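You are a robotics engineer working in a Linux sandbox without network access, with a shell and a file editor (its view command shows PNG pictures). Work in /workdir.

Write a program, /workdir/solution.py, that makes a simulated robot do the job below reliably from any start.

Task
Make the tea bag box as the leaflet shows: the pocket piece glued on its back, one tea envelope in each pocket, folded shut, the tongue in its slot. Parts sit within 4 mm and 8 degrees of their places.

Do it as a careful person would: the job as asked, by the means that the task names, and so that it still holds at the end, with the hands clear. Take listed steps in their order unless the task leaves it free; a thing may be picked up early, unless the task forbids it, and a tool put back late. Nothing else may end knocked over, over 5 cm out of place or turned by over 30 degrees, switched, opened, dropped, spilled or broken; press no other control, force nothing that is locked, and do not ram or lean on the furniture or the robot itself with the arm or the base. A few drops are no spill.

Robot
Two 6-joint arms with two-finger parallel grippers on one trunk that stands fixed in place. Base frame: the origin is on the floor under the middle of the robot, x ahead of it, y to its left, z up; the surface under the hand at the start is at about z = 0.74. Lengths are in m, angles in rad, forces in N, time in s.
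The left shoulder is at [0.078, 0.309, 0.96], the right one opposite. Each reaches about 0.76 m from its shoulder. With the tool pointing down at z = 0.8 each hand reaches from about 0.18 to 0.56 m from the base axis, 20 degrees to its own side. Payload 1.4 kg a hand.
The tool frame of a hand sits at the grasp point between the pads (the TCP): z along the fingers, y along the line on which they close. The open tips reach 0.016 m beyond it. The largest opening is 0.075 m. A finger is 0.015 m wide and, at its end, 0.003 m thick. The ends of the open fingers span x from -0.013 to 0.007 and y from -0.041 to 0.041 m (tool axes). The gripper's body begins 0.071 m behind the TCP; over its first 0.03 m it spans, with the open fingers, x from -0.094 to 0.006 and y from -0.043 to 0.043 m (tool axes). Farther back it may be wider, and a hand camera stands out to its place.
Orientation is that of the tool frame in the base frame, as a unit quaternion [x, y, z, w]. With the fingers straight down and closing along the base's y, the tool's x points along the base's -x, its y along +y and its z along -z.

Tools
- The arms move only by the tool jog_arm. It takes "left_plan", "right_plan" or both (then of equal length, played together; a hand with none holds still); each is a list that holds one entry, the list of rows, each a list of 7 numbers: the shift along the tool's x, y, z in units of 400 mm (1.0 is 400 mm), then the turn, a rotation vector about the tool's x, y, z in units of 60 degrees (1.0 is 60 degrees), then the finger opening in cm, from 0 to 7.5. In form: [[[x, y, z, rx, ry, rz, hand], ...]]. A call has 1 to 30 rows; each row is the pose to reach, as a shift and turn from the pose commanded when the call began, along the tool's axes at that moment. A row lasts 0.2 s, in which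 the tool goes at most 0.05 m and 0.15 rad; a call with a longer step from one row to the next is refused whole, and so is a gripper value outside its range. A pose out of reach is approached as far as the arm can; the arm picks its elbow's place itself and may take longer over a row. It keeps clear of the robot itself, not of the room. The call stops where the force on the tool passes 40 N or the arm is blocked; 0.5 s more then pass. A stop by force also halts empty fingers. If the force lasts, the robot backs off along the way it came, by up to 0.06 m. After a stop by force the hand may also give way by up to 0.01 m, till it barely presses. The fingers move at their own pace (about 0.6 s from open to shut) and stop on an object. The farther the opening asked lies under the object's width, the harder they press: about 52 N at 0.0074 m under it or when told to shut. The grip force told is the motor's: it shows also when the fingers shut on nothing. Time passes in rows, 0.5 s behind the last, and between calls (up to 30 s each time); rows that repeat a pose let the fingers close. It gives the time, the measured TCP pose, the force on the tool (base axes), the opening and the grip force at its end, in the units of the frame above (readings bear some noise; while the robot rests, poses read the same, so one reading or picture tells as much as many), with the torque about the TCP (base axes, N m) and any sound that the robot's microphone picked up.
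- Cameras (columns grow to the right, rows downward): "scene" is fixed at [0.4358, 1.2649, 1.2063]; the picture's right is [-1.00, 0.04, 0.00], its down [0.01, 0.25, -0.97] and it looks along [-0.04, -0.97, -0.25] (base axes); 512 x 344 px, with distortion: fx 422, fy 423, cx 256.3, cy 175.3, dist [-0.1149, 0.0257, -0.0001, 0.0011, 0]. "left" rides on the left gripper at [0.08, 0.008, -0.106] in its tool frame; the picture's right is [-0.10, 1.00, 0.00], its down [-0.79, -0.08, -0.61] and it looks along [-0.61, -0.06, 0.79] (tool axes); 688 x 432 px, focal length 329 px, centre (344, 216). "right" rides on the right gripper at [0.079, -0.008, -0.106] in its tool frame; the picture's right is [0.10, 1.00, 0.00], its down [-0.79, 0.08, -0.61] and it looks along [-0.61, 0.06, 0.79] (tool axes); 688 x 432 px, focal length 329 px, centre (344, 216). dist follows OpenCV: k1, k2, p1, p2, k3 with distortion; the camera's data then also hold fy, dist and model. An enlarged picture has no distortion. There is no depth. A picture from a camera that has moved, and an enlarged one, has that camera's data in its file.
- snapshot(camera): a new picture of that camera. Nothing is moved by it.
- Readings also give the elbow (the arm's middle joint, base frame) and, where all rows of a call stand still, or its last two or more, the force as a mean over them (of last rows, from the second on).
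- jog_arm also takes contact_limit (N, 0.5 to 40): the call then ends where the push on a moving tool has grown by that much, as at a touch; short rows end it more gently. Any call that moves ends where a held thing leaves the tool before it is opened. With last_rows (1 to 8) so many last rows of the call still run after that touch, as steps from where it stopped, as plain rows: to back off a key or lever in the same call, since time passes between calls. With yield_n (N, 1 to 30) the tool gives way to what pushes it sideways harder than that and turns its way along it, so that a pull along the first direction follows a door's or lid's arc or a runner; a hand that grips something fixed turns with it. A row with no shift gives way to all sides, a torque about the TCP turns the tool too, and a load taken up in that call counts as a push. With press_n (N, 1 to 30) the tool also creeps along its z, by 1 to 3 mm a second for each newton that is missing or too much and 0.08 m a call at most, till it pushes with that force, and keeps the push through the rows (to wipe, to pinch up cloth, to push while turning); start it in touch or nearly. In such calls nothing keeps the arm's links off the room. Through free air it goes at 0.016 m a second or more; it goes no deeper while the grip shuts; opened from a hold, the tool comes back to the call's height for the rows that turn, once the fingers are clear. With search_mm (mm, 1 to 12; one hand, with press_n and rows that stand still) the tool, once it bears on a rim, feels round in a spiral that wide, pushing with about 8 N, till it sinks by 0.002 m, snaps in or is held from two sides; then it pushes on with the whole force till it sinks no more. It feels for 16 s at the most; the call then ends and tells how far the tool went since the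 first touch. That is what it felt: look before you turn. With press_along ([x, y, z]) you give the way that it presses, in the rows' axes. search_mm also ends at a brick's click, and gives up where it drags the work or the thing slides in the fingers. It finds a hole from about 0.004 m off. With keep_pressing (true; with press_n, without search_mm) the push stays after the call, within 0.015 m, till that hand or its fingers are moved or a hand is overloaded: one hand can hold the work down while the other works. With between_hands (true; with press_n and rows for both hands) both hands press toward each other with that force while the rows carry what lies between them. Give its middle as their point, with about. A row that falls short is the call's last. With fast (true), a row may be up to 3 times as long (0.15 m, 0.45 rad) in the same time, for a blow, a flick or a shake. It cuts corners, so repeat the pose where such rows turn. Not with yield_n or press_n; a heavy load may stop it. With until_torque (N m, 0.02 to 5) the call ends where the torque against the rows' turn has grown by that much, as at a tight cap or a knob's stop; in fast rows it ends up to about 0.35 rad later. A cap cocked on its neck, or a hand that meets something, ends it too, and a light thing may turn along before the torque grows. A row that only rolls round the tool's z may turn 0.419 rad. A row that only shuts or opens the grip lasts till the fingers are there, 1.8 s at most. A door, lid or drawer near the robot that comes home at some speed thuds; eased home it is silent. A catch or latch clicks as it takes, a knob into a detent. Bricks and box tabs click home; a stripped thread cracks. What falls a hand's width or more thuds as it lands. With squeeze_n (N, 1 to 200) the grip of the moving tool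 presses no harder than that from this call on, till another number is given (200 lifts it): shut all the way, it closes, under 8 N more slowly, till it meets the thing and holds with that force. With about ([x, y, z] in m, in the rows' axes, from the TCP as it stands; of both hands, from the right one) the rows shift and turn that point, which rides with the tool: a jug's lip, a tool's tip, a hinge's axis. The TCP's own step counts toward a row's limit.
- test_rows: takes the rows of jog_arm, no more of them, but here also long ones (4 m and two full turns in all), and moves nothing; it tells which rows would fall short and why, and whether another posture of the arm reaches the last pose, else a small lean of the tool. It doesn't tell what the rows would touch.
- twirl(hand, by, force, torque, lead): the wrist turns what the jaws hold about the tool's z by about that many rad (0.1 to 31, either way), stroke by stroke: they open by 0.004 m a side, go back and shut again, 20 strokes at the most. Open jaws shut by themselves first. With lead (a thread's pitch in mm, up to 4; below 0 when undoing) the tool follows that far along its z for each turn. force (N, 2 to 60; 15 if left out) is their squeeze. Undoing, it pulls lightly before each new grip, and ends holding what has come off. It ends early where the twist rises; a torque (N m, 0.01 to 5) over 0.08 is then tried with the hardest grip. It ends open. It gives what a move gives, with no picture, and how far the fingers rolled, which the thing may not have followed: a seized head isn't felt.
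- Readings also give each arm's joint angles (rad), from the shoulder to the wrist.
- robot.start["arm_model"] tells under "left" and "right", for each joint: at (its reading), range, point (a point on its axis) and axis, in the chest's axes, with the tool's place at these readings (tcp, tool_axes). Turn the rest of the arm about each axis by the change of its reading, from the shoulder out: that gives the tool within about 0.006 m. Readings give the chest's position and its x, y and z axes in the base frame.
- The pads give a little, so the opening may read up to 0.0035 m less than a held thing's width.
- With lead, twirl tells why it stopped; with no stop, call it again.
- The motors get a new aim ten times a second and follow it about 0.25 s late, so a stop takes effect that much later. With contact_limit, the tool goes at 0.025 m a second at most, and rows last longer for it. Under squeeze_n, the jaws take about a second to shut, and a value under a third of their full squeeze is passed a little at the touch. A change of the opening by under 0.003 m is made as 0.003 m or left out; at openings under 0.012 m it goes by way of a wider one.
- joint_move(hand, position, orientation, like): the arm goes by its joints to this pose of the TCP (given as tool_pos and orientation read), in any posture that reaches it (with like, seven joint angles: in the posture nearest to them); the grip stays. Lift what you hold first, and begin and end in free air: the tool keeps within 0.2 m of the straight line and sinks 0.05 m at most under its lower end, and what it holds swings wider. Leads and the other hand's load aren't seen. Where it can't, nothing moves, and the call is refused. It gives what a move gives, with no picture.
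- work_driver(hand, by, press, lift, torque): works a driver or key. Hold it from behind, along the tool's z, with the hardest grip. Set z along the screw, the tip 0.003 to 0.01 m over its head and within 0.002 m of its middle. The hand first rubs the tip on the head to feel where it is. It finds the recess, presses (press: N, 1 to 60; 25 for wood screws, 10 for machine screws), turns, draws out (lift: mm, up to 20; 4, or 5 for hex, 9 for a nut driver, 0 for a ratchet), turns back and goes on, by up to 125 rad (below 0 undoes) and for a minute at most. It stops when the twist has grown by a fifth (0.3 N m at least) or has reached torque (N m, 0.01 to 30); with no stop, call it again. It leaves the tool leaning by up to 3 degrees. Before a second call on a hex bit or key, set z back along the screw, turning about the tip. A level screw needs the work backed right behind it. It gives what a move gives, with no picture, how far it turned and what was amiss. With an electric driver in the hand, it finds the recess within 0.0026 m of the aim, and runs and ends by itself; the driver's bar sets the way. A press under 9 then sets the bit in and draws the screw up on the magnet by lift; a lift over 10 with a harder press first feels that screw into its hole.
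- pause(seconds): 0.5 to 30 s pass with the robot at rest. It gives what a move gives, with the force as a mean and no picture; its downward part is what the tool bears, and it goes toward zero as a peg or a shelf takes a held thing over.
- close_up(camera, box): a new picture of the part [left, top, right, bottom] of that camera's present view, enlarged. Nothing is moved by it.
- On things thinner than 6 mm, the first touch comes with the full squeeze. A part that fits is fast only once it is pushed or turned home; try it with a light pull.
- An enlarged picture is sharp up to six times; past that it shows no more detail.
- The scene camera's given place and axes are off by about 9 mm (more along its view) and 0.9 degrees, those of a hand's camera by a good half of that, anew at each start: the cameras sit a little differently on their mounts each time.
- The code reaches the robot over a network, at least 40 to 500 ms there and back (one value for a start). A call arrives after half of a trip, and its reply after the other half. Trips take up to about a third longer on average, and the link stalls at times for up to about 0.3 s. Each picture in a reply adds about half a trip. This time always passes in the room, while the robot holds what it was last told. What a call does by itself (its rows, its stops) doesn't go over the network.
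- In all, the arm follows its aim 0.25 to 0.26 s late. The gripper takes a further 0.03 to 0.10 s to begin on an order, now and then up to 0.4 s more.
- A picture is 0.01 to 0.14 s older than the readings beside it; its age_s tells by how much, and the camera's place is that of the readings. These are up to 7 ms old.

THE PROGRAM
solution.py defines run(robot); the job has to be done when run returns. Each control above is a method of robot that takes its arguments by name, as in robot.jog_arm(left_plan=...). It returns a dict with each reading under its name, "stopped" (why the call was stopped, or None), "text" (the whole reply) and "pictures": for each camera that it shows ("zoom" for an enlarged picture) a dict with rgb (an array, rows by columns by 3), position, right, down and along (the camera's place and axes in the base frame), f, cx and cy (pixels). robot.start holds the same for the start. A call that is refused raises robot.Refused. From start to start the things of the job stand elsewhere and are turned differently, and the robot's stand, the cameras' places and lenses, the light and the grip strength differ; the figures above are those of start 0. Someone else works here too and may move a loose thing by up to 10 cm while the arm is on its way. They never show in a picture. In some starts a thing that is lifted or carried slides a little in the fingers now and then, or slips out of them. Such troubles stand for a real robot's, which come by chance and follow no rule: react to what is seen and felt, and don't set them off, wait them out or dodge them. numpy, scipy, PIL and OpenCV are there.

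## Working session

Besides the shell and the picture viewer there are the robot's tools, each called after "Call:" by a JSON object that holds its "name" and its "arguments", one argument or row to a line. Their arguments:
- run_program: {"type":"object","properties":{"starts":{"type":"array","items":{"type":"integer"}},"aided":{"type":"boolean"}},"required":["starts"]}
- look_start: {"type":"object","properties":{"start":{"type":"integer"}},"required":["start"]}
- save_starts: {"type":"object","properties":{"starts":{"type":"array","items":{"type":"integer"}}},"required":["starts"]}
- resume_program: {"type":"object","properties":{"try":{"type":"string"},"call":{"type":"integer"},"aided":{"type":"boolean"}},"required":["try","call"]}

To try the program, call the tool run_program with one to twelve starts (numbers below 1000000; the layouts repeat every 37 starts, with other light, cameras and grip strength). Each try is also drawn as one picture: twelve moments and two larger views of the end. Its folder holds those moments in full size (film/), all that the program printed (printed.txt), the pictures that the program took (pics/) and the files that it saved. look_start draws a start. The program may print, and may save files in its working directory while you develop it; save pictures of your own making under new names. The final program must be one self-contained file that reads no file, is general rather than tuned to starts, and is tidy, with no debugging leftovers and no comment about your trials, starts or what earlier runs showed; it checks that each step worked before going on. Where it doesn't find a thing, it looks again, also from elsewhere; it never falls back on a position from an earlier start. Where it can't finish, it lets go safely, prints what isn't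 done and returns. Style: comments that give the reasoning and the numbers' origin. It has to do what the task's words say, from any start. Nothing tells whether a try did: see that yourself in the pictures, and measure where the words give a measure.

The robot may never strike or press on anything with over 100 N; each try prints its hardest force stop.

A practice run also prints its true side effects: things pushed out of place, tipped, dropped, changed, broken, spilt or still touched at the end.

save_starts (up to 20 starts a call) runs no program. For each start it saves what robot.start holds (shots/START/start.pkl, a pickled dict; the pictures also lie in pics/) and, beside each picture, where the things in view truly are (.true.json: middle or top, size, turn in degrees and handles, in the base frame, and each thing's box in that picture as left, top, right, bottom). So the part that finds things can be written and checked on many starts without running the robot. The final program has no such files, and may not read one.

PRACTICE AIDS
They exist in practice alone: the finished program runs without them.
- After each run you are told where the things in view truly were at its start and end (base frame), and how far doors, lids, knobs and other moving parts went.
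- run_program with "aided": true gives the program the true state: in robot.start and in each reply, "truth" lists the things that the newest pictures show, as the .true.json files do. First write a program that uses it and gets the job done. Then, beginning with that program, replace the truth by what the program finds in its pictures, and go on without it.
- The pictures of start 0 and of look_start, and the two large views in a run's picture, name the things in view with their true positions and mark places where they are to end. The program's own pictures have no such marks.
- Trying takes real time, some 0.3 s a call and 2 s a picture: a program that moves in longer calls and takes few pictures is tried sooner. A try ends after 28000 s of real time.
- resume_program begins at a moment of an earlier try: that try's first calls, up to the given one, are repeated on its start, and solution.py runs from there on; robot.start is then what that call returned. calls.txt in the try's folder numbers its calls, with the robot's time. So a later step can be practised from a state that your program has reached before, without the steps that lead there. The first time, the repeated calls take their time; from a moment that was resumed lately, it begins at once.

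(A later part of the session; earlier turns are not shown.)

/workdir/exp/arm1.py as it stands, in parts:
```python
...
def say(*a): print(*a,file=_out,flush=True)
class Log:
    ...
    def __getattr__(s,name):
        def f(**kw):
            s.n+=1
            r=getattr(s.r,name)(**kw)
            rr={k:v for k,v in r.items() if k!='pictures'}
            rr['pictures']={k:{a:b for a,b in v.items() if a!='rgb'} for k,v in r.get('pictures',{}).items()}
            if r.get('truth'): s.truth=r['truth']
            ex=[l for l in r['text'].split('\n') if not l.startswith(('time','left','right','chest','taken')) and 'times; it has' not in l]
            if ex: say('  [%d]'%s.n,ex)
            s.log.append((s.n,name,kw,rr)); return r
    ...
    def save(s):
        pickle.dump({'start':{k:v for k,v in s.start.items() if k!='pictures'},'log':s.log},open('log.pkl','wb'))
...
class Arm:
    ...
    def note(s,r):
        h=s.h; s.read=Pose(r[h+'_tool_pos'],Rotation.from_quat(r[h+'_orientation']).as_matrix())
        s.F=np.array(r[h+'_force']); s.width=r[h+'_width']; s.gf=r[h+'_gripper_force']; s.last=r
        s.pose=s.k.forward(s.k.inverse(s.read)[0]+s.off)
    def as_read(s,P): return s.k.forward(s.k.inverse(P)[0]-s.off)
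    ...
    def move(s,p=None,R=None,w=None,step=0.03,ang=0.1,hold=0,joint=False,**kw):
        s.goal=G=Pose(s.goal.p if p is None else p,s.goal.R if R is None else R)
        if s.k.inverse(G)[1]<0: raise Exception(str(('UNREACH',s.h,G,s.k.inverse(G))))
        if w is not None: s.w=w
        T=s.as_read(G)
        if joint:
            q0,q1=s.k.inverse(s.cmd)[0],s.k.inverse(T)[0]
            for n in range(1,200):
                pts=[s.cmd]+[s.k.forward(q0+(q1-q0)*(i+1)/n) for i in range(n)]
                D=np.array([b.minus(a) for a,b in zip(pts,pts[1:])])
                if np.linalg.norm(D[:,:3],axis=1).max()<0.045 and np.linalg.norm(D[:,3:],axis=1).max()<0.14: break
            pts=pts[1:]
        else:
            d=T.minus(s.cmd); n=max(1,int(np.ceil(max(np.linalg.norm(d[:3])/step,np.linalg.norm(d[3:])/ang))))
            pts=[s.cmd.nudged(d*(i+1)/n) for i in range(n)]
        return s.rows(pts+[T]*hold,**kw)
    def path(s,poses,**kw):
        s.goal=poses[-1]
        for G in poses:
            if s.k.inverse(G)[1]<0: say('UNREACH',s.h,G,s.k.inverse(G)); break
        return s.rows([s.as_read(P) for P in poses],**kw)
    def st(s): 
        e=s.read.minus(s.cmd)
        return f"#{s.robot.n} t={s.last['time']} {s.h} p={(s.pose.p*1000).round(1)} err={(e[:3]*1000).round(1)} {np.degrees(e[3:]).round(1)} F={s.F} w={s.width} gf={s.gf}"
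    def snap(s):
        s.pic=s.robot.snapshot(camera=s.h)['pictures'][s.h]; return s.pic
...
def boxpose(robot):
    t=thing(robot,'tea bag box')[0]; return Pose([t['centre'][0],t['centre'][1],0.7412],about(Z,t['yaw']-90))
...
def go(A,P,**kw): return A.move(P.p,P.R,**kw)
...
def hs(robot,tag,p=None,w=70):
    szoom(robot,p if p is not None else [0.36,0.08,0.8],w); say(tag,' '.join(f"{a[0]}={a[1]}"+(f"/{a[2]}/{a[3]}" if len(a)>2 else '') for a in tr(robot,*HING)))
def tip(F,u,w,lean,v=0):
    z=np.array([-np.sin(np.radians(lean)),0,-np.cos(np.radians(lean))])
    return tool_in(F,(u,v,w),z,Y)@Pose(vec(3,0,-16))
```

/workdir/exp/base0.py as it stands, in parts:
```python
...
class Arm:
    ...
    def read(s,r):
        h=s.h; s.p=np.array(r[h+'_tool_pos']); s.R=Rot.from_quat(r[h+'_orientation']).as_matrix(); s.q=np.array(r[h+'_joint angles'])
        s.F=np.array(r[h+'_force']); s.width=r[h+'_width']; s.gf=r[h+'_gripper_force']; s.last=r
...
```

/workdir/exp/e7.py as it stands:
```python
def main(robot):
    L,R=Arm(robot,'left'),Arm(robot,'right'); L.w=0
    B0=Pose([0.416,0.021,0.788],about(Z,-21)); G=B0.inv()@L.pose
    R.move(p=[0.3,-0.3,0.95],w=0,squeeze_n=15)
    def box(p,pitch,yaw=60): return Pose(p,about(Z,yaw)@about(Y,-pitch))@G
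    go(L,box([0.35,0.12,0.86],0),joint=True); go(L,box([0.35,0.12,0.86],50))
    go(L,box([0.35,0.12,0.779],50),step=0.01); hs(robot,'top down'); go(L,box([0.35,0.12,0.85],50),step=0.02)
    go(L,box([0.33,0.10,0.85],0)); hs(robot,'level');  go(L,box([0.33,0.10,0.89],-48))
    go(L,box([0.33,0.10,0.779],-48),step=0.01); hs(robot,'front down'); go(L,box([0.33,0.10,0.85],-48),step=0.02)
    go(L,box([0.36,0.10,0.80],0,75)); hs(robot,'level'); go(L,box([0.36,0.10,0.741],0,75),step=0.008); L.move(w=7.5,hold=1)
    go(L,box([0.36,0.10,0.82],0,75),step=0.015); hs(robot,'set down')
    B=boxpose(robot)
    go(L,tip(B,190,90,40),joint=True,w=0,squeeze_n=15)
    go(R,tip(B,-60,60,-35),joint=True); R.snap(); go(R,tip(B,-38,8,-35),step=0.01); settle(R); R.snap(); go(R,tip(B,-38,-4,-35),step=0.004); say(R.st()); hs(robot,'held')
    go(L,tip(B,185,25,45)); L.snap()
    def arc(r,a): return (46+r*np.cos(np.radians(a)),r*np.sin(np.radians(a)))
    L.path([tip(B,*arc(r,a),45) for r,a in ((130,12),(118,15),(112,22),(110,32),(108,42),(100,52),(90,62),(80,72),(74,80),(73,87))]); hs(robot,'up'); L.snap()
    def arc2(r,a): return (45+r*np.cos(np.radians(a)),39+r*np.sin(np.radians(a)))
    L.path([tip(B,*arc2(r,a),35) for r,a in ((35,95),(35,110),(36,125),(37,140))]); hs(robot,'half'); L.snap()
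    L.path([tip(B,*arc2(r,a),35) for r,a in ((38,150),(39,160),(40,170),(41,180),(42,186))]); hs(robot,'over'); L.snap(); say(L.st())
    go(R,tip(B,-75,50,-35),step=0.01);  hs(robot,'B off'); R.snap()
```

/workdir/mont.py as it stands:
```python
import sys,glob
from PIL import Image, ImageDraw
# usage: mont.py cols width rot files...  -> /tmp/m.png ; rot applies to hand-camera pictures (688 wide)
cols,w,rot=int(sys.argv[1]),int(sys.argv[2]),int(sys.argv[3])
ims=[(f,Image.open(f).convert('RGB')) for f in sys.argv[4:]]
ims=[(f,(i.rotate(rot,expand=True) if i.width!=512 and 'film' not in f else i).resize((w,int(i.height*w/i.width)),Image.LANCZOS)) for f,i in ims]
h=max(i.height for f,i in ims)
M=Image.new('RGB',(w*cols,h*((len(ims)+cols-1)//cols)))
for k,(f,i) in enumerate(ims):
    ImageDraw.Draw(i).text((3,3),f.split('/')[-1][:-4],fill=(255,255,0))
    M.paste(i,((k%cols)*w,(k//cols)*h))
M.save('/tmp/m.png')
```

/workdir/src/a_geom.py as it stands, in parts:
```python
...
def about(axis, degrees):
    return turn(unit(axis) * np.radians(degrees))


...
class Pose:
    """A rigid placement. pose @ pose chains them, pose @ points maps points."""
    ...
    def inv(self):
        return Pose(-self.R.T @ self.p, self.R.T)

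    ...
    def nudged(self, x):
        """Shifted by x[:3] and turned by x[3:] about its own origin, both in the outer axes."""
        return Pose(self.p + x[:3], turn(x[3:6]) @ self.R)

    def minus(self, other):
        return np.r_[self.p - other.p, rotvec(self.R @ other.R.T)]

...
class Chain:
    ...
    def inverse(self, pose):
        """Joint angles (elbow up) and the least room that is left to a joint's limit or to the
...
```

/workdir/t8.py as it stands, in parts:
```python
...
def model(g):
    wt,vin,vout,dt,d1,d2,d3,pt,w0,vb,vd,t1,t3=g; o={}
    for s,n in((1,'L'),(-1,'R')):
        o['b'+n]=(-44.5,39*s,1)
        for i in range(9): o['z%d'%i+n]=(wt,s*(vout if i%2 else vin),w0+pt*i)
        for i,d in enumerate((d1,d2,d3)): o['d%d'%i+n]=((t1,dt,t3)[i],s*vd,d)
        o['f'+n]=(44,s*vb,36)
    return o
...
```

Call:
{"name": "resume_program", "arguments": {
  "try": "014_start0",
  "call": 86,
  "aided": true
}}

```text
start 0: the program crashed; ended at 130 s after 2 calls; force stops 0; side effects: cozy pockets is still touched; picture: runs/016_start0/film.png
truly, at the start (base frame, m): tea bag box middle [0.435, 0.03, 0.741], turned 63.0 degrees; pleated pocket piece middle [0.379, 0.334, 0.792], turned -93.0 degrees; tea envelope middle [0.486, -0.25, 0.782], turned -110.0 degrees; tea envelope middle [0.318, -0.187, 0.782], turned -110.0 degrees; tea envelope middle [0.402, -0.218, 0.782], turned -110.0 degrees; sachet board middle [0.402, -0.218, 0.753], turned -110.0 degrees; tea bag box bottom middle [0.493, 0.001, 0.741], turned to 0.0 degrees (shut 90.0, open 0.0); tea bag box top middle [0.376, 0.06, 0.741], turned to 0.0 degrees (shut 90.0, open 0.0); craft glue middle [0.521, 0.326, 0.814], turned -93.0 degrees; glue board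 middle [0.436, 0.331, 0.765], turned -93.0 degrees; tea bag box front middle [0.549, -0.028, 0.741], turned to 0.0 degrees (shut 90.0, open 0.0); tea bag box flap middle [0.345, 0.075, 0.741], turned to 0.0 degrees (shut 90.0, open 0.0); tea bag box tongue middle [0.327, 0.084, 0.741], turned to 0.0 degrees (shut 90.0, open 0.0); tea towel middle [0.576, 0.567, 0.761], its own corners [[0.457, 0.638, 0.747], [0.457, 0.482, 0.759], [0.693, 0.496, 0.747], [0.693, 0.637, 0.747]], 32% lying open; linen tray middle [0.575, 0.565, 0.76], turned -90.0 degrees; leaflet middle [0.764, -0.067, 0.873], turned -110.0 degrees
truly, at the end (base frame, m): tea bag box middle [0.352, 0.115, 0.862], turned 149.0 degrees; pleated pocket piece middle [0.354, 0.117, 0.881], turned 149.0 degrees; tea envelope middle [0.486, -0.25, 0.782], turned -110.0 degrees; tea envelope middle [0.318, -0.187, 0.782], turned -110.0 degrees; tea envelope middle [0.402, -0.218, 0.782], turned -110.0 degrees; tea bag box bottom middle [0.386, 0.171, 0.862], turned to 0.2 degrees (shut 90.0, open 0.0); tea bag box top middle [0.319, 0.059, 0.862], turned to 0.2 degrees (shut 90.0, open 0.0); tea bag box flap middle [0.301, 0.029, 0.862], turned to -0.0 degrees (shut 90.0, open 0.0); tea bag box front middle [0.418, 0.226, 0.862], turned to 0.1 degrees (shut 90.0, open 0.0); sachet board middle [0.402, -0.218, 0.753], turned -110.0 degrees; craft glue middle [0.52, 0.326, 0.814], turned -93.0 degrees; glue board middle [0.436, 0.331, 0.765], turned -93.0 degrees; leaflet middle [0.764, -0.067, 0.873], turned -110.0 degrees
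truly, parts that move: tea bag box bottom turns from 90 (shut) to 0 (open) degrees: 0 at the start, 0 to 0.2 on the way, 0.2 at the end; tea bag box top turns from 90 (shut) to 0 (open) degrees: 0 at the start, 0 to 0.2 on the way, 0.2 at the end; tea bag box front turns from 90 (shut) to 0 (open) degrees: 0 at the start, 0 to 0.1 on the way, 0.1 at the end; tea bag box flap turns from 90 (shut) to 0 (open) degrees: 0 at the start, 0 to 0 on the way, -0 at the end; tea bag box tongue turns from 90 (shut) to 0 (open) degrees: 0 at the start, 0 to 0 on the way, 0 at the end
Traceback (most recent call last):
  File "solution.py", line 220, in run
    try: main(robot)
         ~~~~^^^^^^^
  File "solution.py", line 256, in main
    go(L,box([0.35,0.12,0.86],0),joint=True); go(L,box([0.35,0.12,0.86],50))
                                              ~~^^^^^^^^^^^^^^^^^^^^^^^^^^^^
  File "solution.py", line 230, in go
    def go(A,P,**kw): return A.move(P.p,P.R,**kw)
                             ~~~~~~^^^^^^^^^^^^^^
  File "solution.py", line 183, in move
    if s.k.inverse(G)[1]<0: raise Exception(str(('UNREACH',s.h,G,s.k.inverse(G))))
                            ^^^^^^^^^^^^^^^^^^^^^^^^^^^^^^^^^^^^^^^^^^^^^^^^^^^^^^
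Exception: ('UNREACH', 'left', ([343.7 106.1 884.7] mm, [-66.1 115.7  31.3] deg), (array([0.8748, 0.5495, 1.6333, 1.3474, 2.3781, 2.0806]), np.float64(-0.021075481723857425)))
```

```bash
cd /workdir; cat runs/016_start0/out.txt; python3 mont.py 4 340 0 runs/016_start0/pics/*.png
```

```text
Traceback (most recent call last):
  File "/workdir/mont.py", line 5, in <module>
    ims=[(f,Image.open(f).convert('RGB')) for f in sys.argv[4:]]
            ~~~~~~~~~~^^^
FileNotFoundError: [Errno 2] No such file or directory: 'runs/016_start0/pics/*.png'
```

View /tmp/m.png

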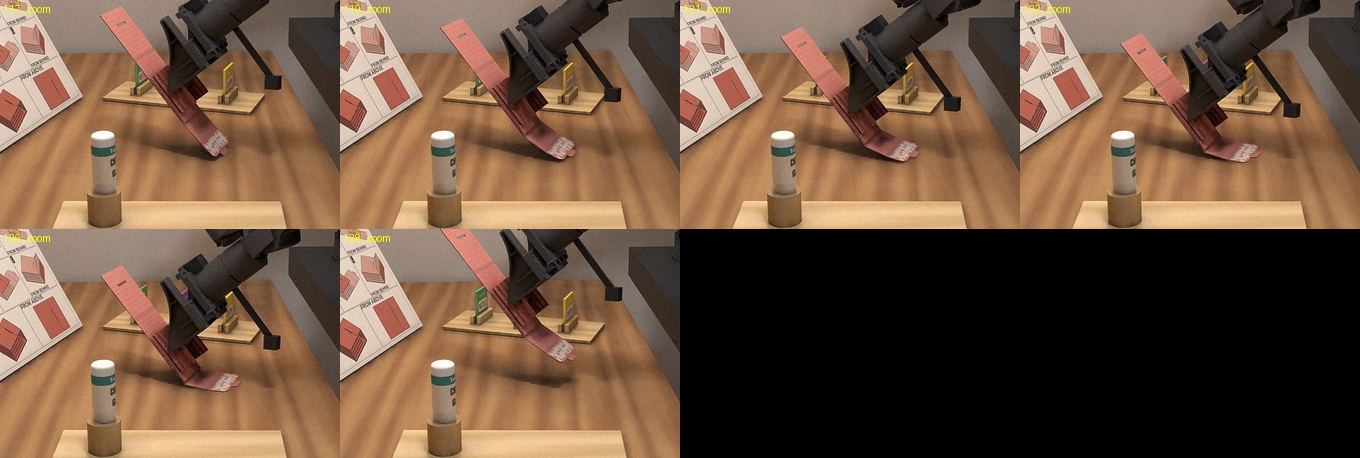

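```bash
cd /workdir; cat > dry.py <<'EOF'
# dry run of an experiment: perfect tracking, prints unreachable poses. usage: dry.py run call
import sys,pickle,numpy as np,os,copy
from scipy.spatial.transform import Rotation
src=open('solution.py').read().replace("raise Exception(str(('UNREACH',s.h,G,s.k.inverse(G))))","print('UNREACH',sys._getframe(2).f_lineno-BASE,s.h,G,s.k.inverse(G))").replace("say('UNREACH'","print('UNREACH'")
lg=pickle.load(open(f'runs/{sys.argv[1]}/log.pkl','rb')); st=lg['start']
for n,name,kw,r in lg['log'][:int(sys.argv[2])]:
    tr=st.get('truth')
    if 'time' in r: st=dict(r)
    st['truth']=r.get('truth') or tr
os.chdir('/tmp'); ns={'sys':sys,'BASE':src[:src.index('def main')].count('\n')}; exec(src,ns); Pose=ns['Pose']
class F:
    Refused=Exception
    def __init__(s): s.start=st; s.r=dict(st); s.r['text']=''; s.r['stopped']=None; s.r['pictures']={'left':{},'right':{}}
    def jog_arm(s,**kw):
        for h in ('left','right'):
            if h+'_plan' in kw:
                x=np.array(kw[h+'_plan'][0][-1]); P=Pose(s.r[h+'_tool_pos'],Rotation.from_quat(s.r[h+'_orientation']).as_matrix())@Pose(x[:3]*.4,ns['turn'](x[3:6]*np.radians(60)))
                rows=np.vstack([np.zeros(7),kw[h+'_plan'][0]])
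                if np.linalg.norm(np.diff(rows[:,:3],axis=0),axis=1).max()*.4>.05 or np.linalg.norm(np.diff(rows[:,3:6],axis=0),axis=1).max()*np.radians(60)>.16: print('LONG STEP')
                s.r[h+'_tool_pos']=P.p; s.r[h+'_orientation']=Rotation.from_matrix(P.R).as_quat()
        return dict(s.r)
    def __getattr__(s,n): return lambda **kw: dict(s.r)
if len(sys.argv)>3: ns['boxpose']=lambda r: Pose([float(sys.argv[3]),float(sys.argv[4]),0.7412],ns['about'](ns['Z'],float(sys.argv[5])))
ns['run'](F()); print('dry ok')
EOF
sed -i 's/def box(p,pitch,yaw=60)/def box(p,pitch,yaw=50)/; s/box(\[0.35,0.12,0.86\],50)/box([0.35,0.12,0.86],50,0)/; s/box(\[0.35,0.12,0.779\],50)/box([0.35,0.12,0.779],50,0)/; s/box(\[0.35,0.12,0.85\],50)/box([0.35,0.12,0.85],50,0)/; s/box(\[0.35,0.12,0.86\],0)/box([0.35,0.12,0.86],0,0)/; s/go(L,box(\[0.33,0.10,0.85\],0));/go(L,box([0.35,0.12,0.85],0,0)); go(L,box([0.33,0.10,0.85],0));/' exp/e7.py
cat src/a_geom.py exp/arm1.py exp/e7.py > solution.py; python3 dry.py 014_start0 21 0.36 0.10 75
```

```text
LONG STEP
dry ok
```

```bash
cd /workdir; python3 - <<'EOF'
s=open('exp/arm1.py').read()
s=s.replace("""        return s.rows([s.as_read(P) for P in poses],**kw)""","""        pts=[s.cmd]
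        for P in poses:
            a=pts[-1]; d=s.as_read(P).minus(a); n=max(1,int(np.ceil(max(np.linalg.norm(d[:3])/step,np.linalg.norm(d[3:])/0.08))))
            pts+=[a.nudged(d*(i+1)/n) for i in range(n)]
        return s.rows(pts[1:],**kw)""").replace("def path(s,poses,**kw)","def path(s,poses,step=0.008,**kw)")
open('exp/arm1.py','w').write(s)
EOF
cat src/a_geom.py exp/arm1.py exp/e7.py > solution.py; python3 dry.py 014_start0 21 0.36 0.10 75
```

```text
dry ok
```

Call:
{"name": "resume_program", "arguments": {
  "try": "014_start0",
  "call": 86,
  "aided": true
}}

```text
start 0: the program ran to its end; ended at 185 s after 42 calls; force stops 2, the hardest at 50 N; side effects: cozy pockets is still touched; picture: runs/017_start0/film.png
truly, at the start (base frame, m): tea bag box middle [0.435, 0.03, 0.741], turned 63.0 degrees; pleated pocket piece middle [0.379, 0.334, 0.792], turned -93.0 degrees; tea envelope middle [0.486, -0.25, 0.782], turned -110.0 degrees; tea envelope middle [0.318, -0.187, 0.782], turned -110.0 degrees; tea envelope middle [0.402, -0.218, 0.782], turned -110.0 degrees; sachet board middle [0.402, -0.218, 0.753], turned -110.0 degrees; tea bag box bottom middle [0.493, 0.001, 0.741], turned to 0.0 degrees (shut 90.0, open 0.0); tea bag box top middle [0.376, 0.06, 0.741], turned to 0.0 degrees (shut 90.0, open 0.0); craft glue middle [0.521, 0.326, 0.814], turned -93.0 degrees; glue board middle [0.436, 0.331, 0.765], turned -93.0 degrees; tea bag box front middle [0.549, -0.028, 0.741], turned to 0.0 degrees (shut 90.0, open 0.0); tea bag box flap middle [0.345, 0.075, 0.741], turned to 0.0 degrees (shut 90.0, open 0.0); tea bag box tongue middle [0.327, 0.084, 0.741], turned to 0.0 degrees (shut 90.0, open 0.0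); tea towel middle [0.576, 0.567, 0.761], its own corners [[0.457, 0.638, 0.747], [0.457, 0.482, 0.759], [0.693, 0.496, 0.747], [0.693, 0.637, 0.747]], 32% lying open; linen tray middle [0.575, 0.565, 0.76], turned -90.0 degrees; leaflet middle [0.764, -0.067, 0.873], turned -110.0 degrees
truly, at the end (base frame, m): tea bag box middle [0.365, 0.094, 0.741], turned 165.0 degrees; pleated pocket piece middle [0.366, 0.096, 0.76], turned 165.0 degrees; tea envelope middle [0.486, -0.25, 0.782], turned -110.0 degrees; tea envelope middle [0.318, -0.187, 0.782], turned -110.0 degrees; tea bag box flap middle [0.34, 0.0, 0.759], turned to 1.3 degrees (shut 90.0, open 0.0); tea bag box tongue middle [0.335, -0.018, 0.766], turned to 1.4 degrees (shut 90.0, open 0.0); tea bag box bottom middle [0.382, 0.156, 0.744], turned to 10.4 degrees (shut 90.0, open 0.0); tea bag box top middle [0.349, 0.031, 0.747], turned to 18.9 degrees (shut 90.0, open 0.0); tea bag box front middle [0.398, 0.215, 0.761], turned to 6.8 degrees (shut 90.0, open 0.0); glue board middle [0.436, 0.33, 0.765], turned -93.0 degrees; sachet board middle [0.402, -0.218, 0.753], turned -110.0 degrees; craft glue middle [0.521, 0.314, 0.817], turned -83.0 degrees; leaflet middle [0.764, -0.067, 0.873], turned -110.0 degrees
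truly, parts that move: tea bag box bottom turns from 90 (shut) to 0 (open) degrees: 0 at the start, 0 to 31.4 on the way, 10.4 at the end; tea bag box top turns from 90 (shut) to 0 (open) degrees: 0 at the start, 0 to 45 on the way, 18.9 at the end; tea bag box front turns from 90 (shut) to 0 (open) degrees: 0 at the start, 0 to 15.9 on the way, 6.8 at the end; tea bag box flap turns from 90 (shut) to 0 (open) degrees: 0 at the start, 0 to 5 on the way, 1.3 at the end; tea bag box tongue turns from 90 (shut) to 0 (open) degrees: 0 at the start, 0 to 1.4 on the way, 1.4 at the end
```

```bash
cd /workdir; cat runs/017_start0/out.txt; python3 mont.py 4 340 0 runs/017_start0/pics/*.png
```

```text
top down box=[0.354, 0.116, 0.78]/90.0/50 bottom=0.2 top=45.0 flap=5.0 tongue=1.3 front=0.1
level box=[0.333, 0.097, 0.852]/140.0/1 bottom=0.2 top=19.3 flap=1.3 front=0.1 tongue=1.4
front down box=[0.334, 0.095, 0.785]/140.0/47 bottom=31.4 top=19.3 front=15.9 flap=1.3 tongue=1.4
level box=[0.365, 0.095, 0.802]/165.0/1 bottom=11.3 top=19.3 flap=1.3 front=7.1 tongue=1.4
set down box=[0.366, 0.095, 0.741]/165.0/0 bottom=10.4 top=18.9 flap=1.3 front=6.8 tongue=1.4
#27 t=168.2 right p=[347.6  48.3 751.6] err=[-3.3 -2.   1. ] [-0.1  0.2  0.7] F=[0.  0.3 0.9] w=0.0007 gf=0.0
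held box=[0.366, 0.095, 0.741]/165.0/0 top=18.9 flap=1.3 tongue=1.4 front=6.8 bottom=10.4
  [29] ['stops so far: 1, the hardest at 50 N', 'stopped in row 3 (left hand): the force on the tool passed its limit at 50 N (the readings are from after the stop); the commanded pose is now the measured one']
STOP stopped in row 3 (left hand): the force on the tool passed its limit at 50 N (the readings are from after the stop); the commanded pose is now the measured one
  [31] ['stops so far: 2, the hardest at 50 N', 'stopped in row 8 (left hand): the force on the tool passed its limit at 44 N (the readings are from after the stop); the commanded pose is now the measured one']
STOP stopped in row 8 (left hand): the force on the tool passed its limit at 44 N (the readings are from after the stop); the commanded pose is now the measured one
up box=[0.366, 0.095, 0.741]/165.0/0 top=18.9 flap=1.3 tongue=1.4 front=6.8 bottom=10.4
  [34] ['stops so far: 2, the hardest at 50 N']
half box=[0.366, 0.095, 0.741]/165.0/0 top=18.9 flap=1.3 tongue=1.4 bottom=10.4 front=6.8
  [37] ['stops so far: 2, the hardest at 50 N']
over box=[0.366, 0.094, 0.741]/165.0/0 top=18.9 flap=1.3 bottom=10.4 tongue=1.4 front=6.8
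#39 t=181.9 left p=[359.7 116.3 781.4] err=[-6.5  8.5 -7.8] [2.6 2.2 0.2] F=[0.7 1.4 6.2] w=0.0 gf=0.0
  [40] ['stops so far: 2, the hardest at 50 N']
B off box=[0.365, 0.094, 0.741]/165.0/0 flap=1.3 tongue=1.4 bottom=10.4 top=18.9 front=6.8
```

View /tmp/m.png

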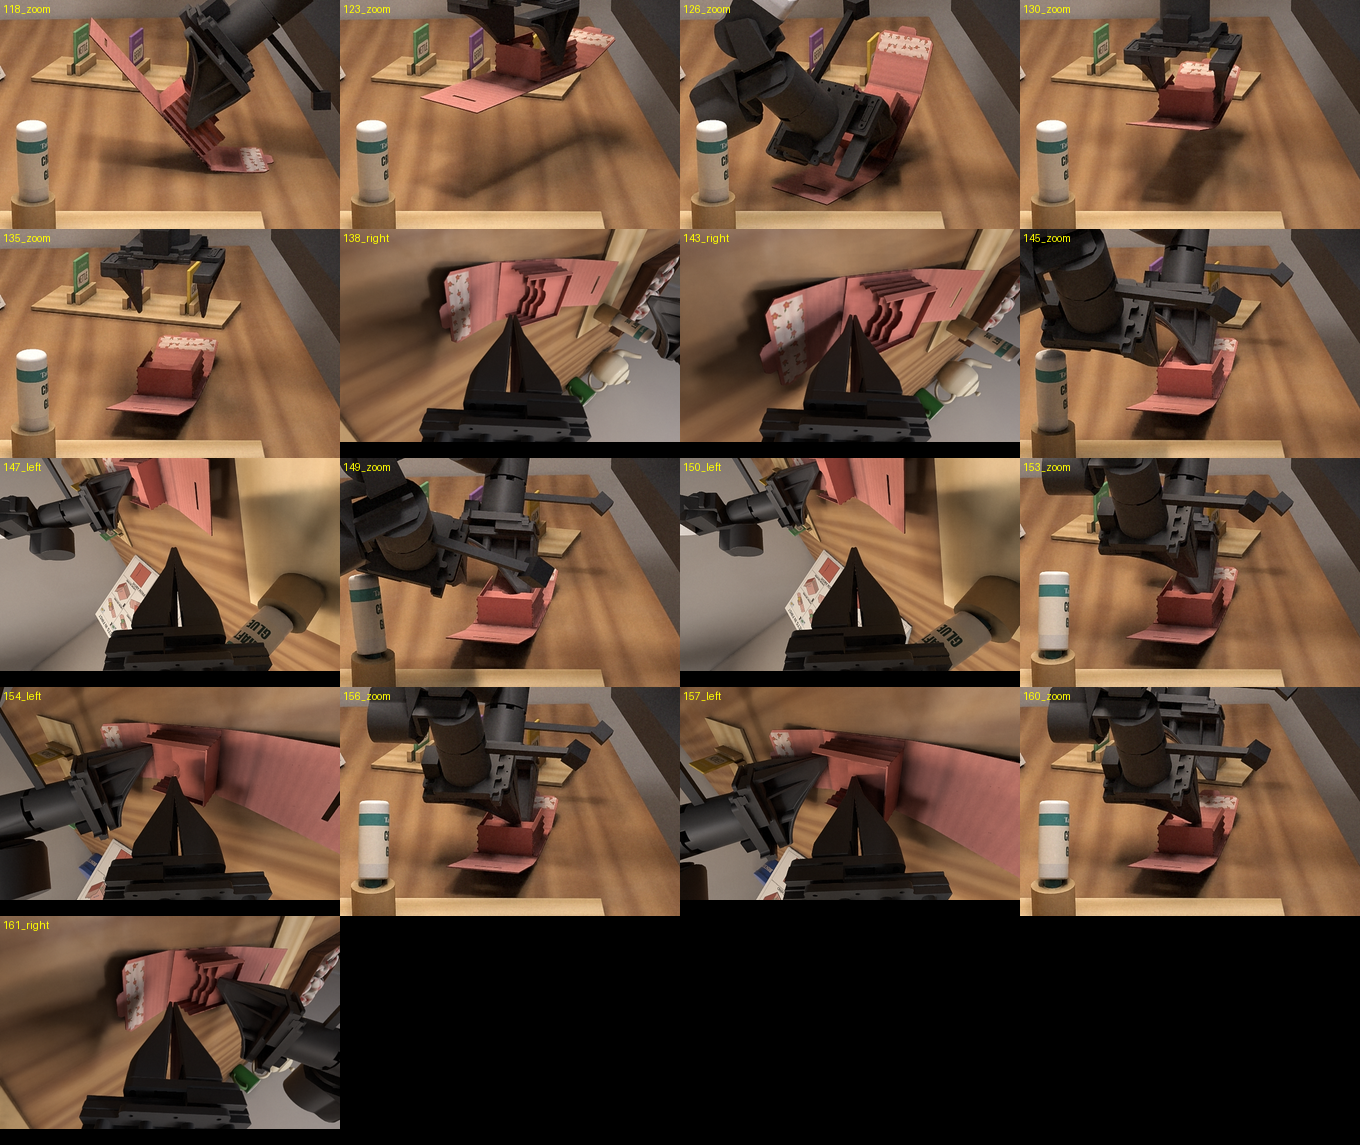

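```bash
cd /workdir; sed -n 87,110p runs/017_start0/calls.txt | tr '\n' ';'
sed -i "s/; say(tag,' '.join/; say('#%d'%robot.n,tag,' '.join/" exp/arm1.py
cat > exp/e8.py <<'EOF'
def main(robot):
    L,R=Arm(robot,'left'),Arm(robot,'right'); L.w=0; R.w=0
    B0=Pose([0.365,0.095,0.802],about(Z,75)); G=B0.inv()@L.pose
    def box(p,pitch,yaw=75): return Pose(p,about(Z,yaw)@about(Y,-pitch))@G
    go(L,box([0.33,0.02,0.80],0,68)); go(L,box([0.33,0.02,0.741],0,68),step=0.008); L.move(w=7.5,hold=1)
    go(L,box([0.33,0.02,0.82],0,68),step=0.015); hs(robot,'set down')
    B=boxpose(robot)
    go(L,tip(B,180,90,20),joint=True,w=0,squeeze_n=15)
    go(R,tip(B,-60,60,-35),joint=True); go(R,tip(B,-38,8,-35),step=0.01); go(R,tip(B,-38,-9,-35),step=0.004); say(R.st()); R.snap()
    go(L,tip(B,180,12,22)); L.snap()
    def arc(r,a): return (46+r*np.cos(np.radians(a)),r*np.sin(np.radians(a)))
    L.path([tip(B,*arc(r,a),l) for r,a,l in ((120,5,22),(113,10,22),(112,22,25),(110,32,30),(108,42,35),(100,52,40),(90,62,40),(80,72,40),(74,80,40),(73,87,40))]); hs(robot,'up'); L.snap()
    def arc2(r,a): return (45+r*np.cos(np.radians(a)),39+r*np.sin(np.radians(a)))
    L.path([tip(B,*arc2(r,a),35) for r,a in ((35,95),(35,110),(36,125),(37,140))]); hs(robot,'half'); L.snap()
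    L.path([tip(B,*arc2(r,a),35) for r,a in ((38,150),(39,160),(40,170),(41,180),(42,186))]); hs(robot,'over'); L.snap(); say(L.st())
    go(R,tip(B,-75,50,-35),step=0.01);  hs(robot,'B off'); R.snap()
    L.path([tip(B,*arc2(r,a),35) for r,a in ((40,160),(40,120),(50,90),(80,50),(130,30))]); hs(robot,'released')
EOF
cat src/a_geom.py exp/arm1.py exp/e8.py > solution.py; python3 dry.py 017_start0 15 0.33 0.02 68
```

```text
87 127.0 s jog_arm;88 128.5 s jog_arm;89 131.1 s jog_arm;90 133.6 s jog_arm;91 133.8 s close_up;92 135.4 s jog_arm;93 137.9 s jog_arm;94 140.5 s jog_arm;95 140.7 s close_up;96 143.3 s jog_arm;97 146.4 s jog_arm;98 146.5 s close_up;99 148.1 s jog_arm;100 150.8 s jog_arm;101 151.0 s close_up;102 153.4 s jog_arm;103 154.5 s jog_arm;104 156.4 s jog_arm;105 156.6 s close_up;106 160.0 s jog_arm;107 162.4 s jog_arm;108 162.6 s snapshot;109 164.6 s jog_arm;110 165.5 s jog_arm;dry ok
```

Call:
{"name": "resume_program", "arguments": {
  "try": "017_start0",
  "call": 101,
  "aided": true
}}

```text
start 0: the program ran to its end; ended at 190 s after 26 calls; force stops 0; side effects: none; picture: runs/018_start0/film.png
truly, at the start (base frame, m): tea bag box middle [0.435, 0.03, 0.741], turned 63.0 degrees; pleated pocket piece middle [0.379, 0.334, 0.792], turned -93.0 degrees; tea envelope middle [0.486, -0.25, 0.782], turned -110.0 degrees; tea envelope middle [0.318, -0.187, 0.782], turned -110.0 degrees; tea envelope middle [0.402, -0.218, 0.782], turned -110.0 degrees; sachet board middle [0.402, -0.218, 0.753], turned -110.0 degrees; tea bag box bottom middle [0.493, 0.001, 0.741], turned to 0.0 degrees (shut 90.0, open 0.0); tea bag box top middle [0.376, 0.06, 0.741], turned to 0.0 degrees (shut 90.0, open 0.0); craft glue middle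 [0.521, 0.326, 0.814], turned -93.0 degrees; glue board middle [0.436, 0.331, 0.765], turned -93.0 degrees; tea bag box front middle [0.549, -0.028, 0.741], turned to 0.0 degrees (shut 90.0, open 0.0); tea bag box flap middle [0.345, 0.075, 0.741], turned to 0.0 degrees (shut 90.0, open 0.0); tea bag box tongue middle [0.327, 0.084, 0.741], turned to 0.0 degrees (shut 90.0, open 0.0); tea towel middle [0.576, 0.567, 0.761], its own corners [[0.457, 0.638, 0.747], [0.457, 0.482, 0.759], [0.693, 0.496, 0.747], [0.693, 0.637, 0.747]], 32% lying open; linen tray middle [0.575, 0.565, 0.76], turned -90.0 degrees; leaflet middle [0.764, -0.067, 0.873], turned -110.0 degrees
truly, at the end (base frame, m): tea bag box middle [0.32, 0.0, 0.741], turned 158.0 degrees; pleated pocket piece middle [0.321, 0.001, 0.76], turned 158.0 degrees; tea envelope middle [0.486, -0.25, 0.782], turned -110.0 degrees; tea envelope middle [0.318, -0.187, 0.782], turned -110.0 degrees; tea envelope middle [0.402, -0.218, 0.782], turned -110.0 degrees; tea bag box flap middle [0.283, -0.091, 0.759], turned to 1.3 degrees (shut 90.0, open 0.0); tea bag box top middle [0.296, -0.061, 0.747], turned to 19.0 degrees (shut 90.0, open 0.0); tea bag box tongue middle [0.276, -0.108, 0.766], turned to 1.4 degrees (shut 90.0, open 0.0); tea bag box front middle [0.353, 0.079, 0.797], turned to 66.4 degrees (shut 90.0, open 0.0); tea bag box bottom middle [0.344, 0.059, 0.747], turned to 18.2 degrees (shut 90.0, open 0.0); sachet board middle [0.402, -0.218, 0.753], turned -110.0 degrees; craft glue middle [0.52, 0.326, 0.814], turned -93.0 degrees; glue board middle [0.436, 0.331, 0.765], turned -93.0 degrees; leaflet middle [0.764, -0.067, 0.873], turned -110.0 degrees; tea towel middle [0.576, 0.567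, 0.761], its own corners [[0.457, 0.638, 0.747], [0.457, 0.482, 0.759], [0.693, 0.496, 0.747], [0.693, 0.637, 0.747]], 32% lying open; linen tray middle [0.575, 0.565, 0.76], turned -90.0 degrees
truly, parts that move: tea bag box bottom turns from 90 (shut) to 0 (open) degrees: 0 at the start, 0 to 38.6 on the way, 18.2 at the end; tea bag box top turns from 90 (shut) to 0 (open) degrees: 0 at the start, 0 to 45 on the way, 19 at the end; tea bag box front turns from 90 (shut) to 0 (open) degrees: 0 at the start, 0 to 118 on the way, 66.4 at the end; tea bag box flap turns from 90 (shut) to 0 (open) degrees: 0 at the start, 0 to 5 on the way, 1.3 at the end; tea bag box tongue turns from 90 (shut) to 0 (open) degrees: 0 at the start, 0 to 1.4 on the way, 1.4 at the end
```

```bash
cd /workdir; cat runs/018_start0/out.txt; python3 mont.py 4 340 0 runs/018_start0/pics/*.png
```

```text
#5 set down box=[0.332, 0.02, 0.741]/158.0/0 bottom=10.9 top=19.2 front=7.0 flap=1.3 tongue=1.4
#9 t=167.9 right p=[312.7 -19.  750.3] err=[1.  3.7 4.8] [ 1.2 -0.5  0.3] F=[-0.9 -2.6  6.3] w=0.0007 gf=0.0
#14 up box=[0.334, 0.025, 0.741]/157.0/0 top=19.1 front=88.0 flap=1.3 tongue=1.4 bottom=32.0
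#17 half box=[0.334, 0.025, 0.741]/157.0/0 top=19.1 front=107.5 flap=1.3 tongue=1.4 bottom=38.3
#20 over box=[0.334, 0.025, 0.741]/157.0/0 top=19.1 front=117.7 flap=1.3 tongue=1.4 bottom=37.0
#21 t=180.8 left p=[333.7  37.3 805.1] err=[-0.2  4.9 16. ] [-0.7  1.4  0.7] F=[ 6.9 17.1 29.1] w=0.0 gf=0.1
#23 B off box=[0.324, 0.01, 0.741]/158.0/0 front=116.6 flap=1.3 tongue=1.4 top=19.0 bottom=38.0
#26 released box=[0.32, 0.0, 0.741]/158.0/0 flap=1.3 top=19.0 tongue=1.4 front=66.4 bottom=18.2
```

View /tmp/m.png

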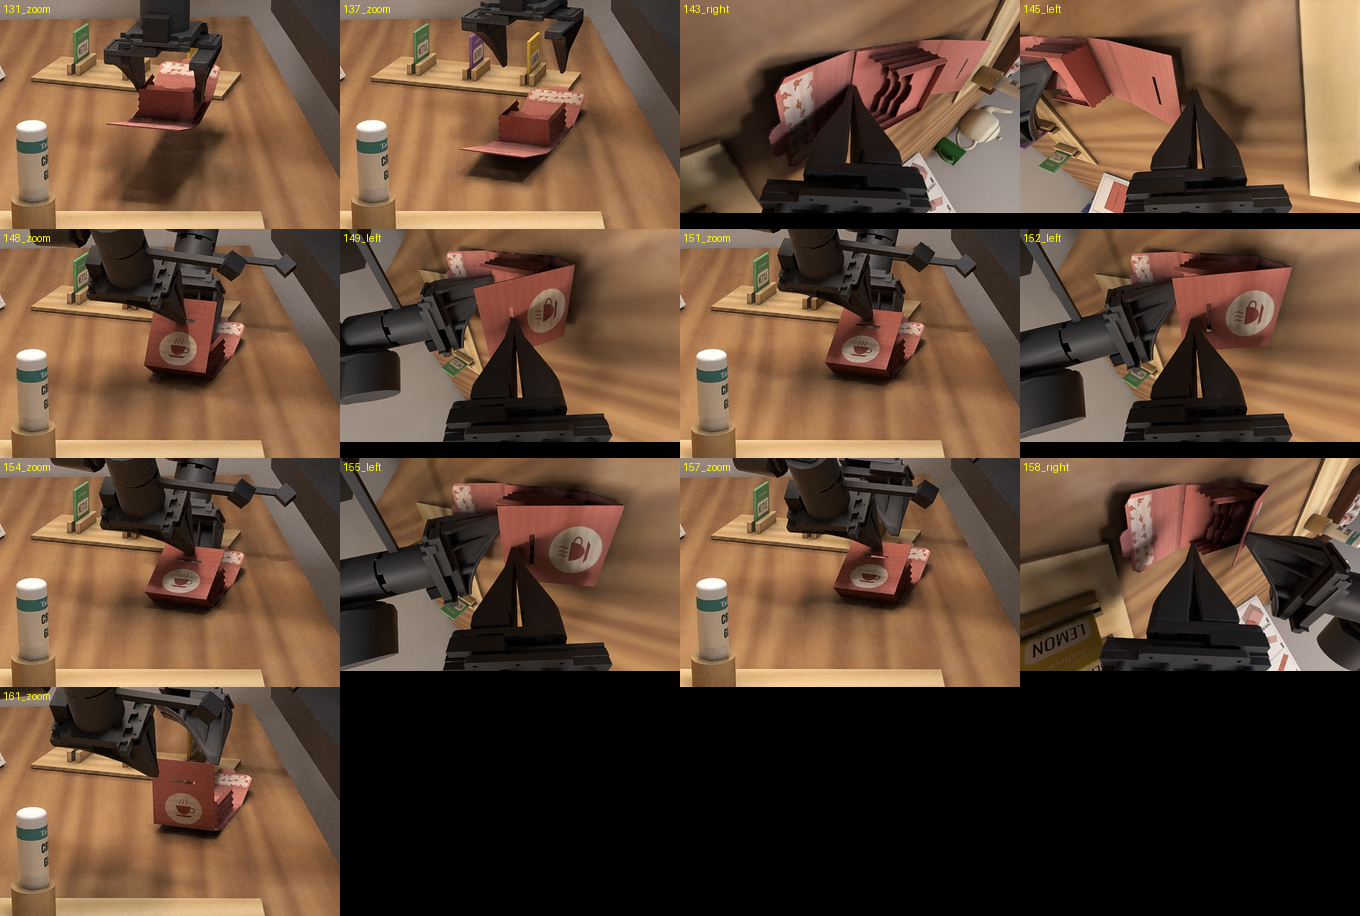

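```bash
cd /workdir
python3 - <<'EOF'
import json,glob,pickle,numpy as np,cv2
for s in range(0,20):
    T={}
    for f in glob.glob(f'shots/{s}/pics/*.true.json'):
        d=json.load(open(f)); d=d['things'] if isinstance(d,dict) else d
        for t in d: T[t['name']+str(np.round(t.get('centre',[0])[0],2)) if 'envelope' in t['name'] else t['name']]=t
    st=pickle.load(open(f'shots/{s}/start.pkl','rb'))
    g=lambda n:(T[n]['centre'][:2],int(T[n]['yaw'])) if n in T else None
    print(s,T['tea bag box']['centre'] if 'tea bag box' in T else None,int(T['tea bag box']['yaw']-90) if 'tea bag box' in T else None,'G',g('glue board'),'S',g('sachet board'),'L',g('leaflet'),'T',g('linen tray'),[k for k in T if not any(w in k for w in('tea bag','envel','board','leaflet','linen','towel','glue','pleated'))])
lg=pickle.load(open('runs/008_start0/log.pkl','rb'))
print([(n,name,kw.get('camera'),r.get('left_width')) for n,name,kw,r in lg['log']][-22:]); print(sorted(f.split('/')[-1] for f in glob.glob('runs/008_start0/pics/*.png')))
EOF
```

```text
0 [0.435, 0.03, 0.741] -27 G ([0.436, 0.331], -93) S ([0.402, -0.218], -110) L ([0.764, -0.067], -110) T ([0.575, 0.565], -90) []
1 [0.417, 0.046, 0.741] -220 G ([0.388, 0.333], -99) S ([0.384, -0.235], -95) L None T None []
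2 [0.346, 0.013, 0.741] -136 G ([0.392, 0.289], -110) S ([0.376, -0.215], -82) L None T None []
3 [0.497, 0.048, 0.741] -254 G ([0.486, 0.335], -71) S ([0.484, -0.199], -97) L None T None []
4 [0.431, 0.126, 0.741] 35 G ([0.415, 0.375], -100) S ([0.429, -0.118], -88) L None T None []
5 [0.425, 0.023, 0.741] -154 G ([0.455, 0.268], -96) S ([0.426, -0.22], -80) L ([0.702, -0.046], -91) T None []
6 [0.51, 0.035, 0.741] -137 G ([0.512, 0.348], -91) S ([0.475, -0.212], -85) L None T None []
7 [0.365, -0.049, 0.741] -200 G ([0.327, 0.253], -85) S ([0.332, -0.288], -89) L ([0.701, -0.085], -96) T None []
8 [0.347, -0.015, 0.741] -48 G ([0.35, 0.255], -81) S ([0.376, -0.259], -88) L ([0.723, -0.143], -71) T None []
9 [0.388, -0.107, 0.741] -158 G ([0.381, 0.22], -71) S ([0.386, -0.334], -82) L None T ([0.575, 0.465], -90) []
10 [0.523, 0.105, 0.741] -7 G ([0.542, 0.41], -116) S ([0.536, -0.13], -87) L None T None []
11 [0.373, -0.029, 0.741] 85 G ([0.325, 0.241], -83) S ([0.32, -0.271], -98) L ([0.676, -0.115], -82) T None []
12 [0.358, 0.093, 0.741] 85 G ([0.318, 0.381], -104) S ([0.335, -0.165], -89) L ([0.637, -0.022], -99) T None []
13 [0.501, 0.066, 0.741] 44 G ([0.48, 0.322], -74) S ([0.492, -0.165], -87) L None T None []
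14 [0.471, 0.041, 0.741] -228 G ([0.458, 0.32], -95) S ([0.44, -0.186], -87) L None T None []
15 [0.495, 0.071, 0.741] -202 G ([0.447, 0.332], -89) S ([0.476, -0.195], -92) L None T None []
16 [0.474, -0.082, 0.741] -37 G ([0.466, 0.236], -66) S ([0.494, -0.335], -83) L None T ([0.675, 0.465], -90) []
17 [0.406, 0.016, 0.741] -87 G ([0.405, 0.266], -91) S ([0.426, -0.244], -88) L None T None []
18 [0.357, 0.061, 0.741] 17 G ([0.335, 0.326], -74) S ([0.322, -0.235], -99) L ([0.664, -0.002], -98) T None []
19 [0.316, 0.14, 0.741] 28 G ([0.345, 0.367], -82) S ([0.325, -0.117], -78) L ([0.664, 0.116], -91) T None []
[(54, 'jog_arm', None, 0.0749), (55, 'jog_arm', None, 0.0749), (56, 'jog_arm', None, 0.0749), (57, 'jog_arm', None, 0.0749), (58, 'jog_arm', None, 0.0749), (59, 'jog_arm', None, 0.0749), (60, 'jog_arm', None, 0.0749), (61, 'jog_arm', None, 0.0749), (62, 'jog_arm', None, 0.0749), (63, 'jog_arm', None, 0.0749), (64, 'jog_arm', None, 0.0749), (65, 'jog_arm', None, 0.0749), (66, 'jog_arm', None, 0.0749), (67, 'jog_arm', None, 0.0749), (68, 'jog_arm', None, 0.0749), (69, 'jog_arm', None, 0.0749), (70, 'jog_arm', None, 0.0749), (71, 'jog_arm', None, 0.0749), (72, 'jog_arm', None, 0.0749), (73, 'jog_arm', None, 0.0749), (74, 'jog_arm', None, 0.0749), (75, 'jog_arm', None, 0.0749)]
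['000_left.png', '000_right.png', '000_scene.png', '002_right.png', '004_right.png', '006_right.png', '009_right.png', '011_right.png', '013_right.png', '015_right.png', '018_right.png', '020_right.png', '025_left.png', '027_left.png', '029_left.png', '032_left.png', '034_left.png', '036_left.png', '038_left.png', '041_left.png', '043_left.png', '045_left.png']
```

```bash
cd /workdir; python3 - <<'EOF'
from PIL import Image
import json
d=json.load(open('shots/0/pics/000_scene.true.json')); d=d['things'] if isinstance(d,dict) else d
for t in d:
    if t['name'] in('leaflet','linen tray','glue board'): print(t)
M=Image.new('RGB',(1360,620))
a=Image.open('runs/008_start0/pics/038_left.png'); M.paste(a,(0,0))
M.paste(a.crop((240,165,300,225)).resize((300,300),Image.BICUBIC),(690,0)); M.paste(a.crop((410,150,470,210)).resize((300,300),Image.BICUBIC),(1000,0))
b=Image.open('runs/008_start0/pics/045_left.png'); M.paste(b.crop((320,160,380,220)).resize((300,300),Image.BICUBIC),(690,310))
c=Image.open('runs/008_start0/pics/043_left.png'); M.paste(c.crop((300,150,400,250)).resize((300,300),Image.BICUBIC),(1000,310))
M.paste(Image.open('start0/pics/000_right.png').crop((0,100,688,286)),(0,434))
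M.save('/tmp/m.png')
EOF
```

```text
{'name': 'glue board', 'centre': [0.436, 0.331, 0.765], 'size': [0.12, 0.3, 0.05], 'yaw': -93.0, 'tilt': 0, 'foot_top_z': [0.74, 0.79], 'box': [177, 237, 306, 271]}
{'name': 'linen tray', 'centre': [0.575, 0.565, 0.76], 'size': [0.18, 0.25, 0.04], 'yaw': -90.0, 'tilt': 0, 'foot_top_z': [0.74, 0.78], 'box': [90, 272, 238, 348]}
{'name': 'leaflet', 'centre': [0.764, -0.067, 0.873], 'size': [0.42, 0.193, 0.265], 'yaw': -110.0, 'tilt': 0, 'foot_top_z': [0.74, 1.005], 'box': [79, 119, 196, 234]}
```

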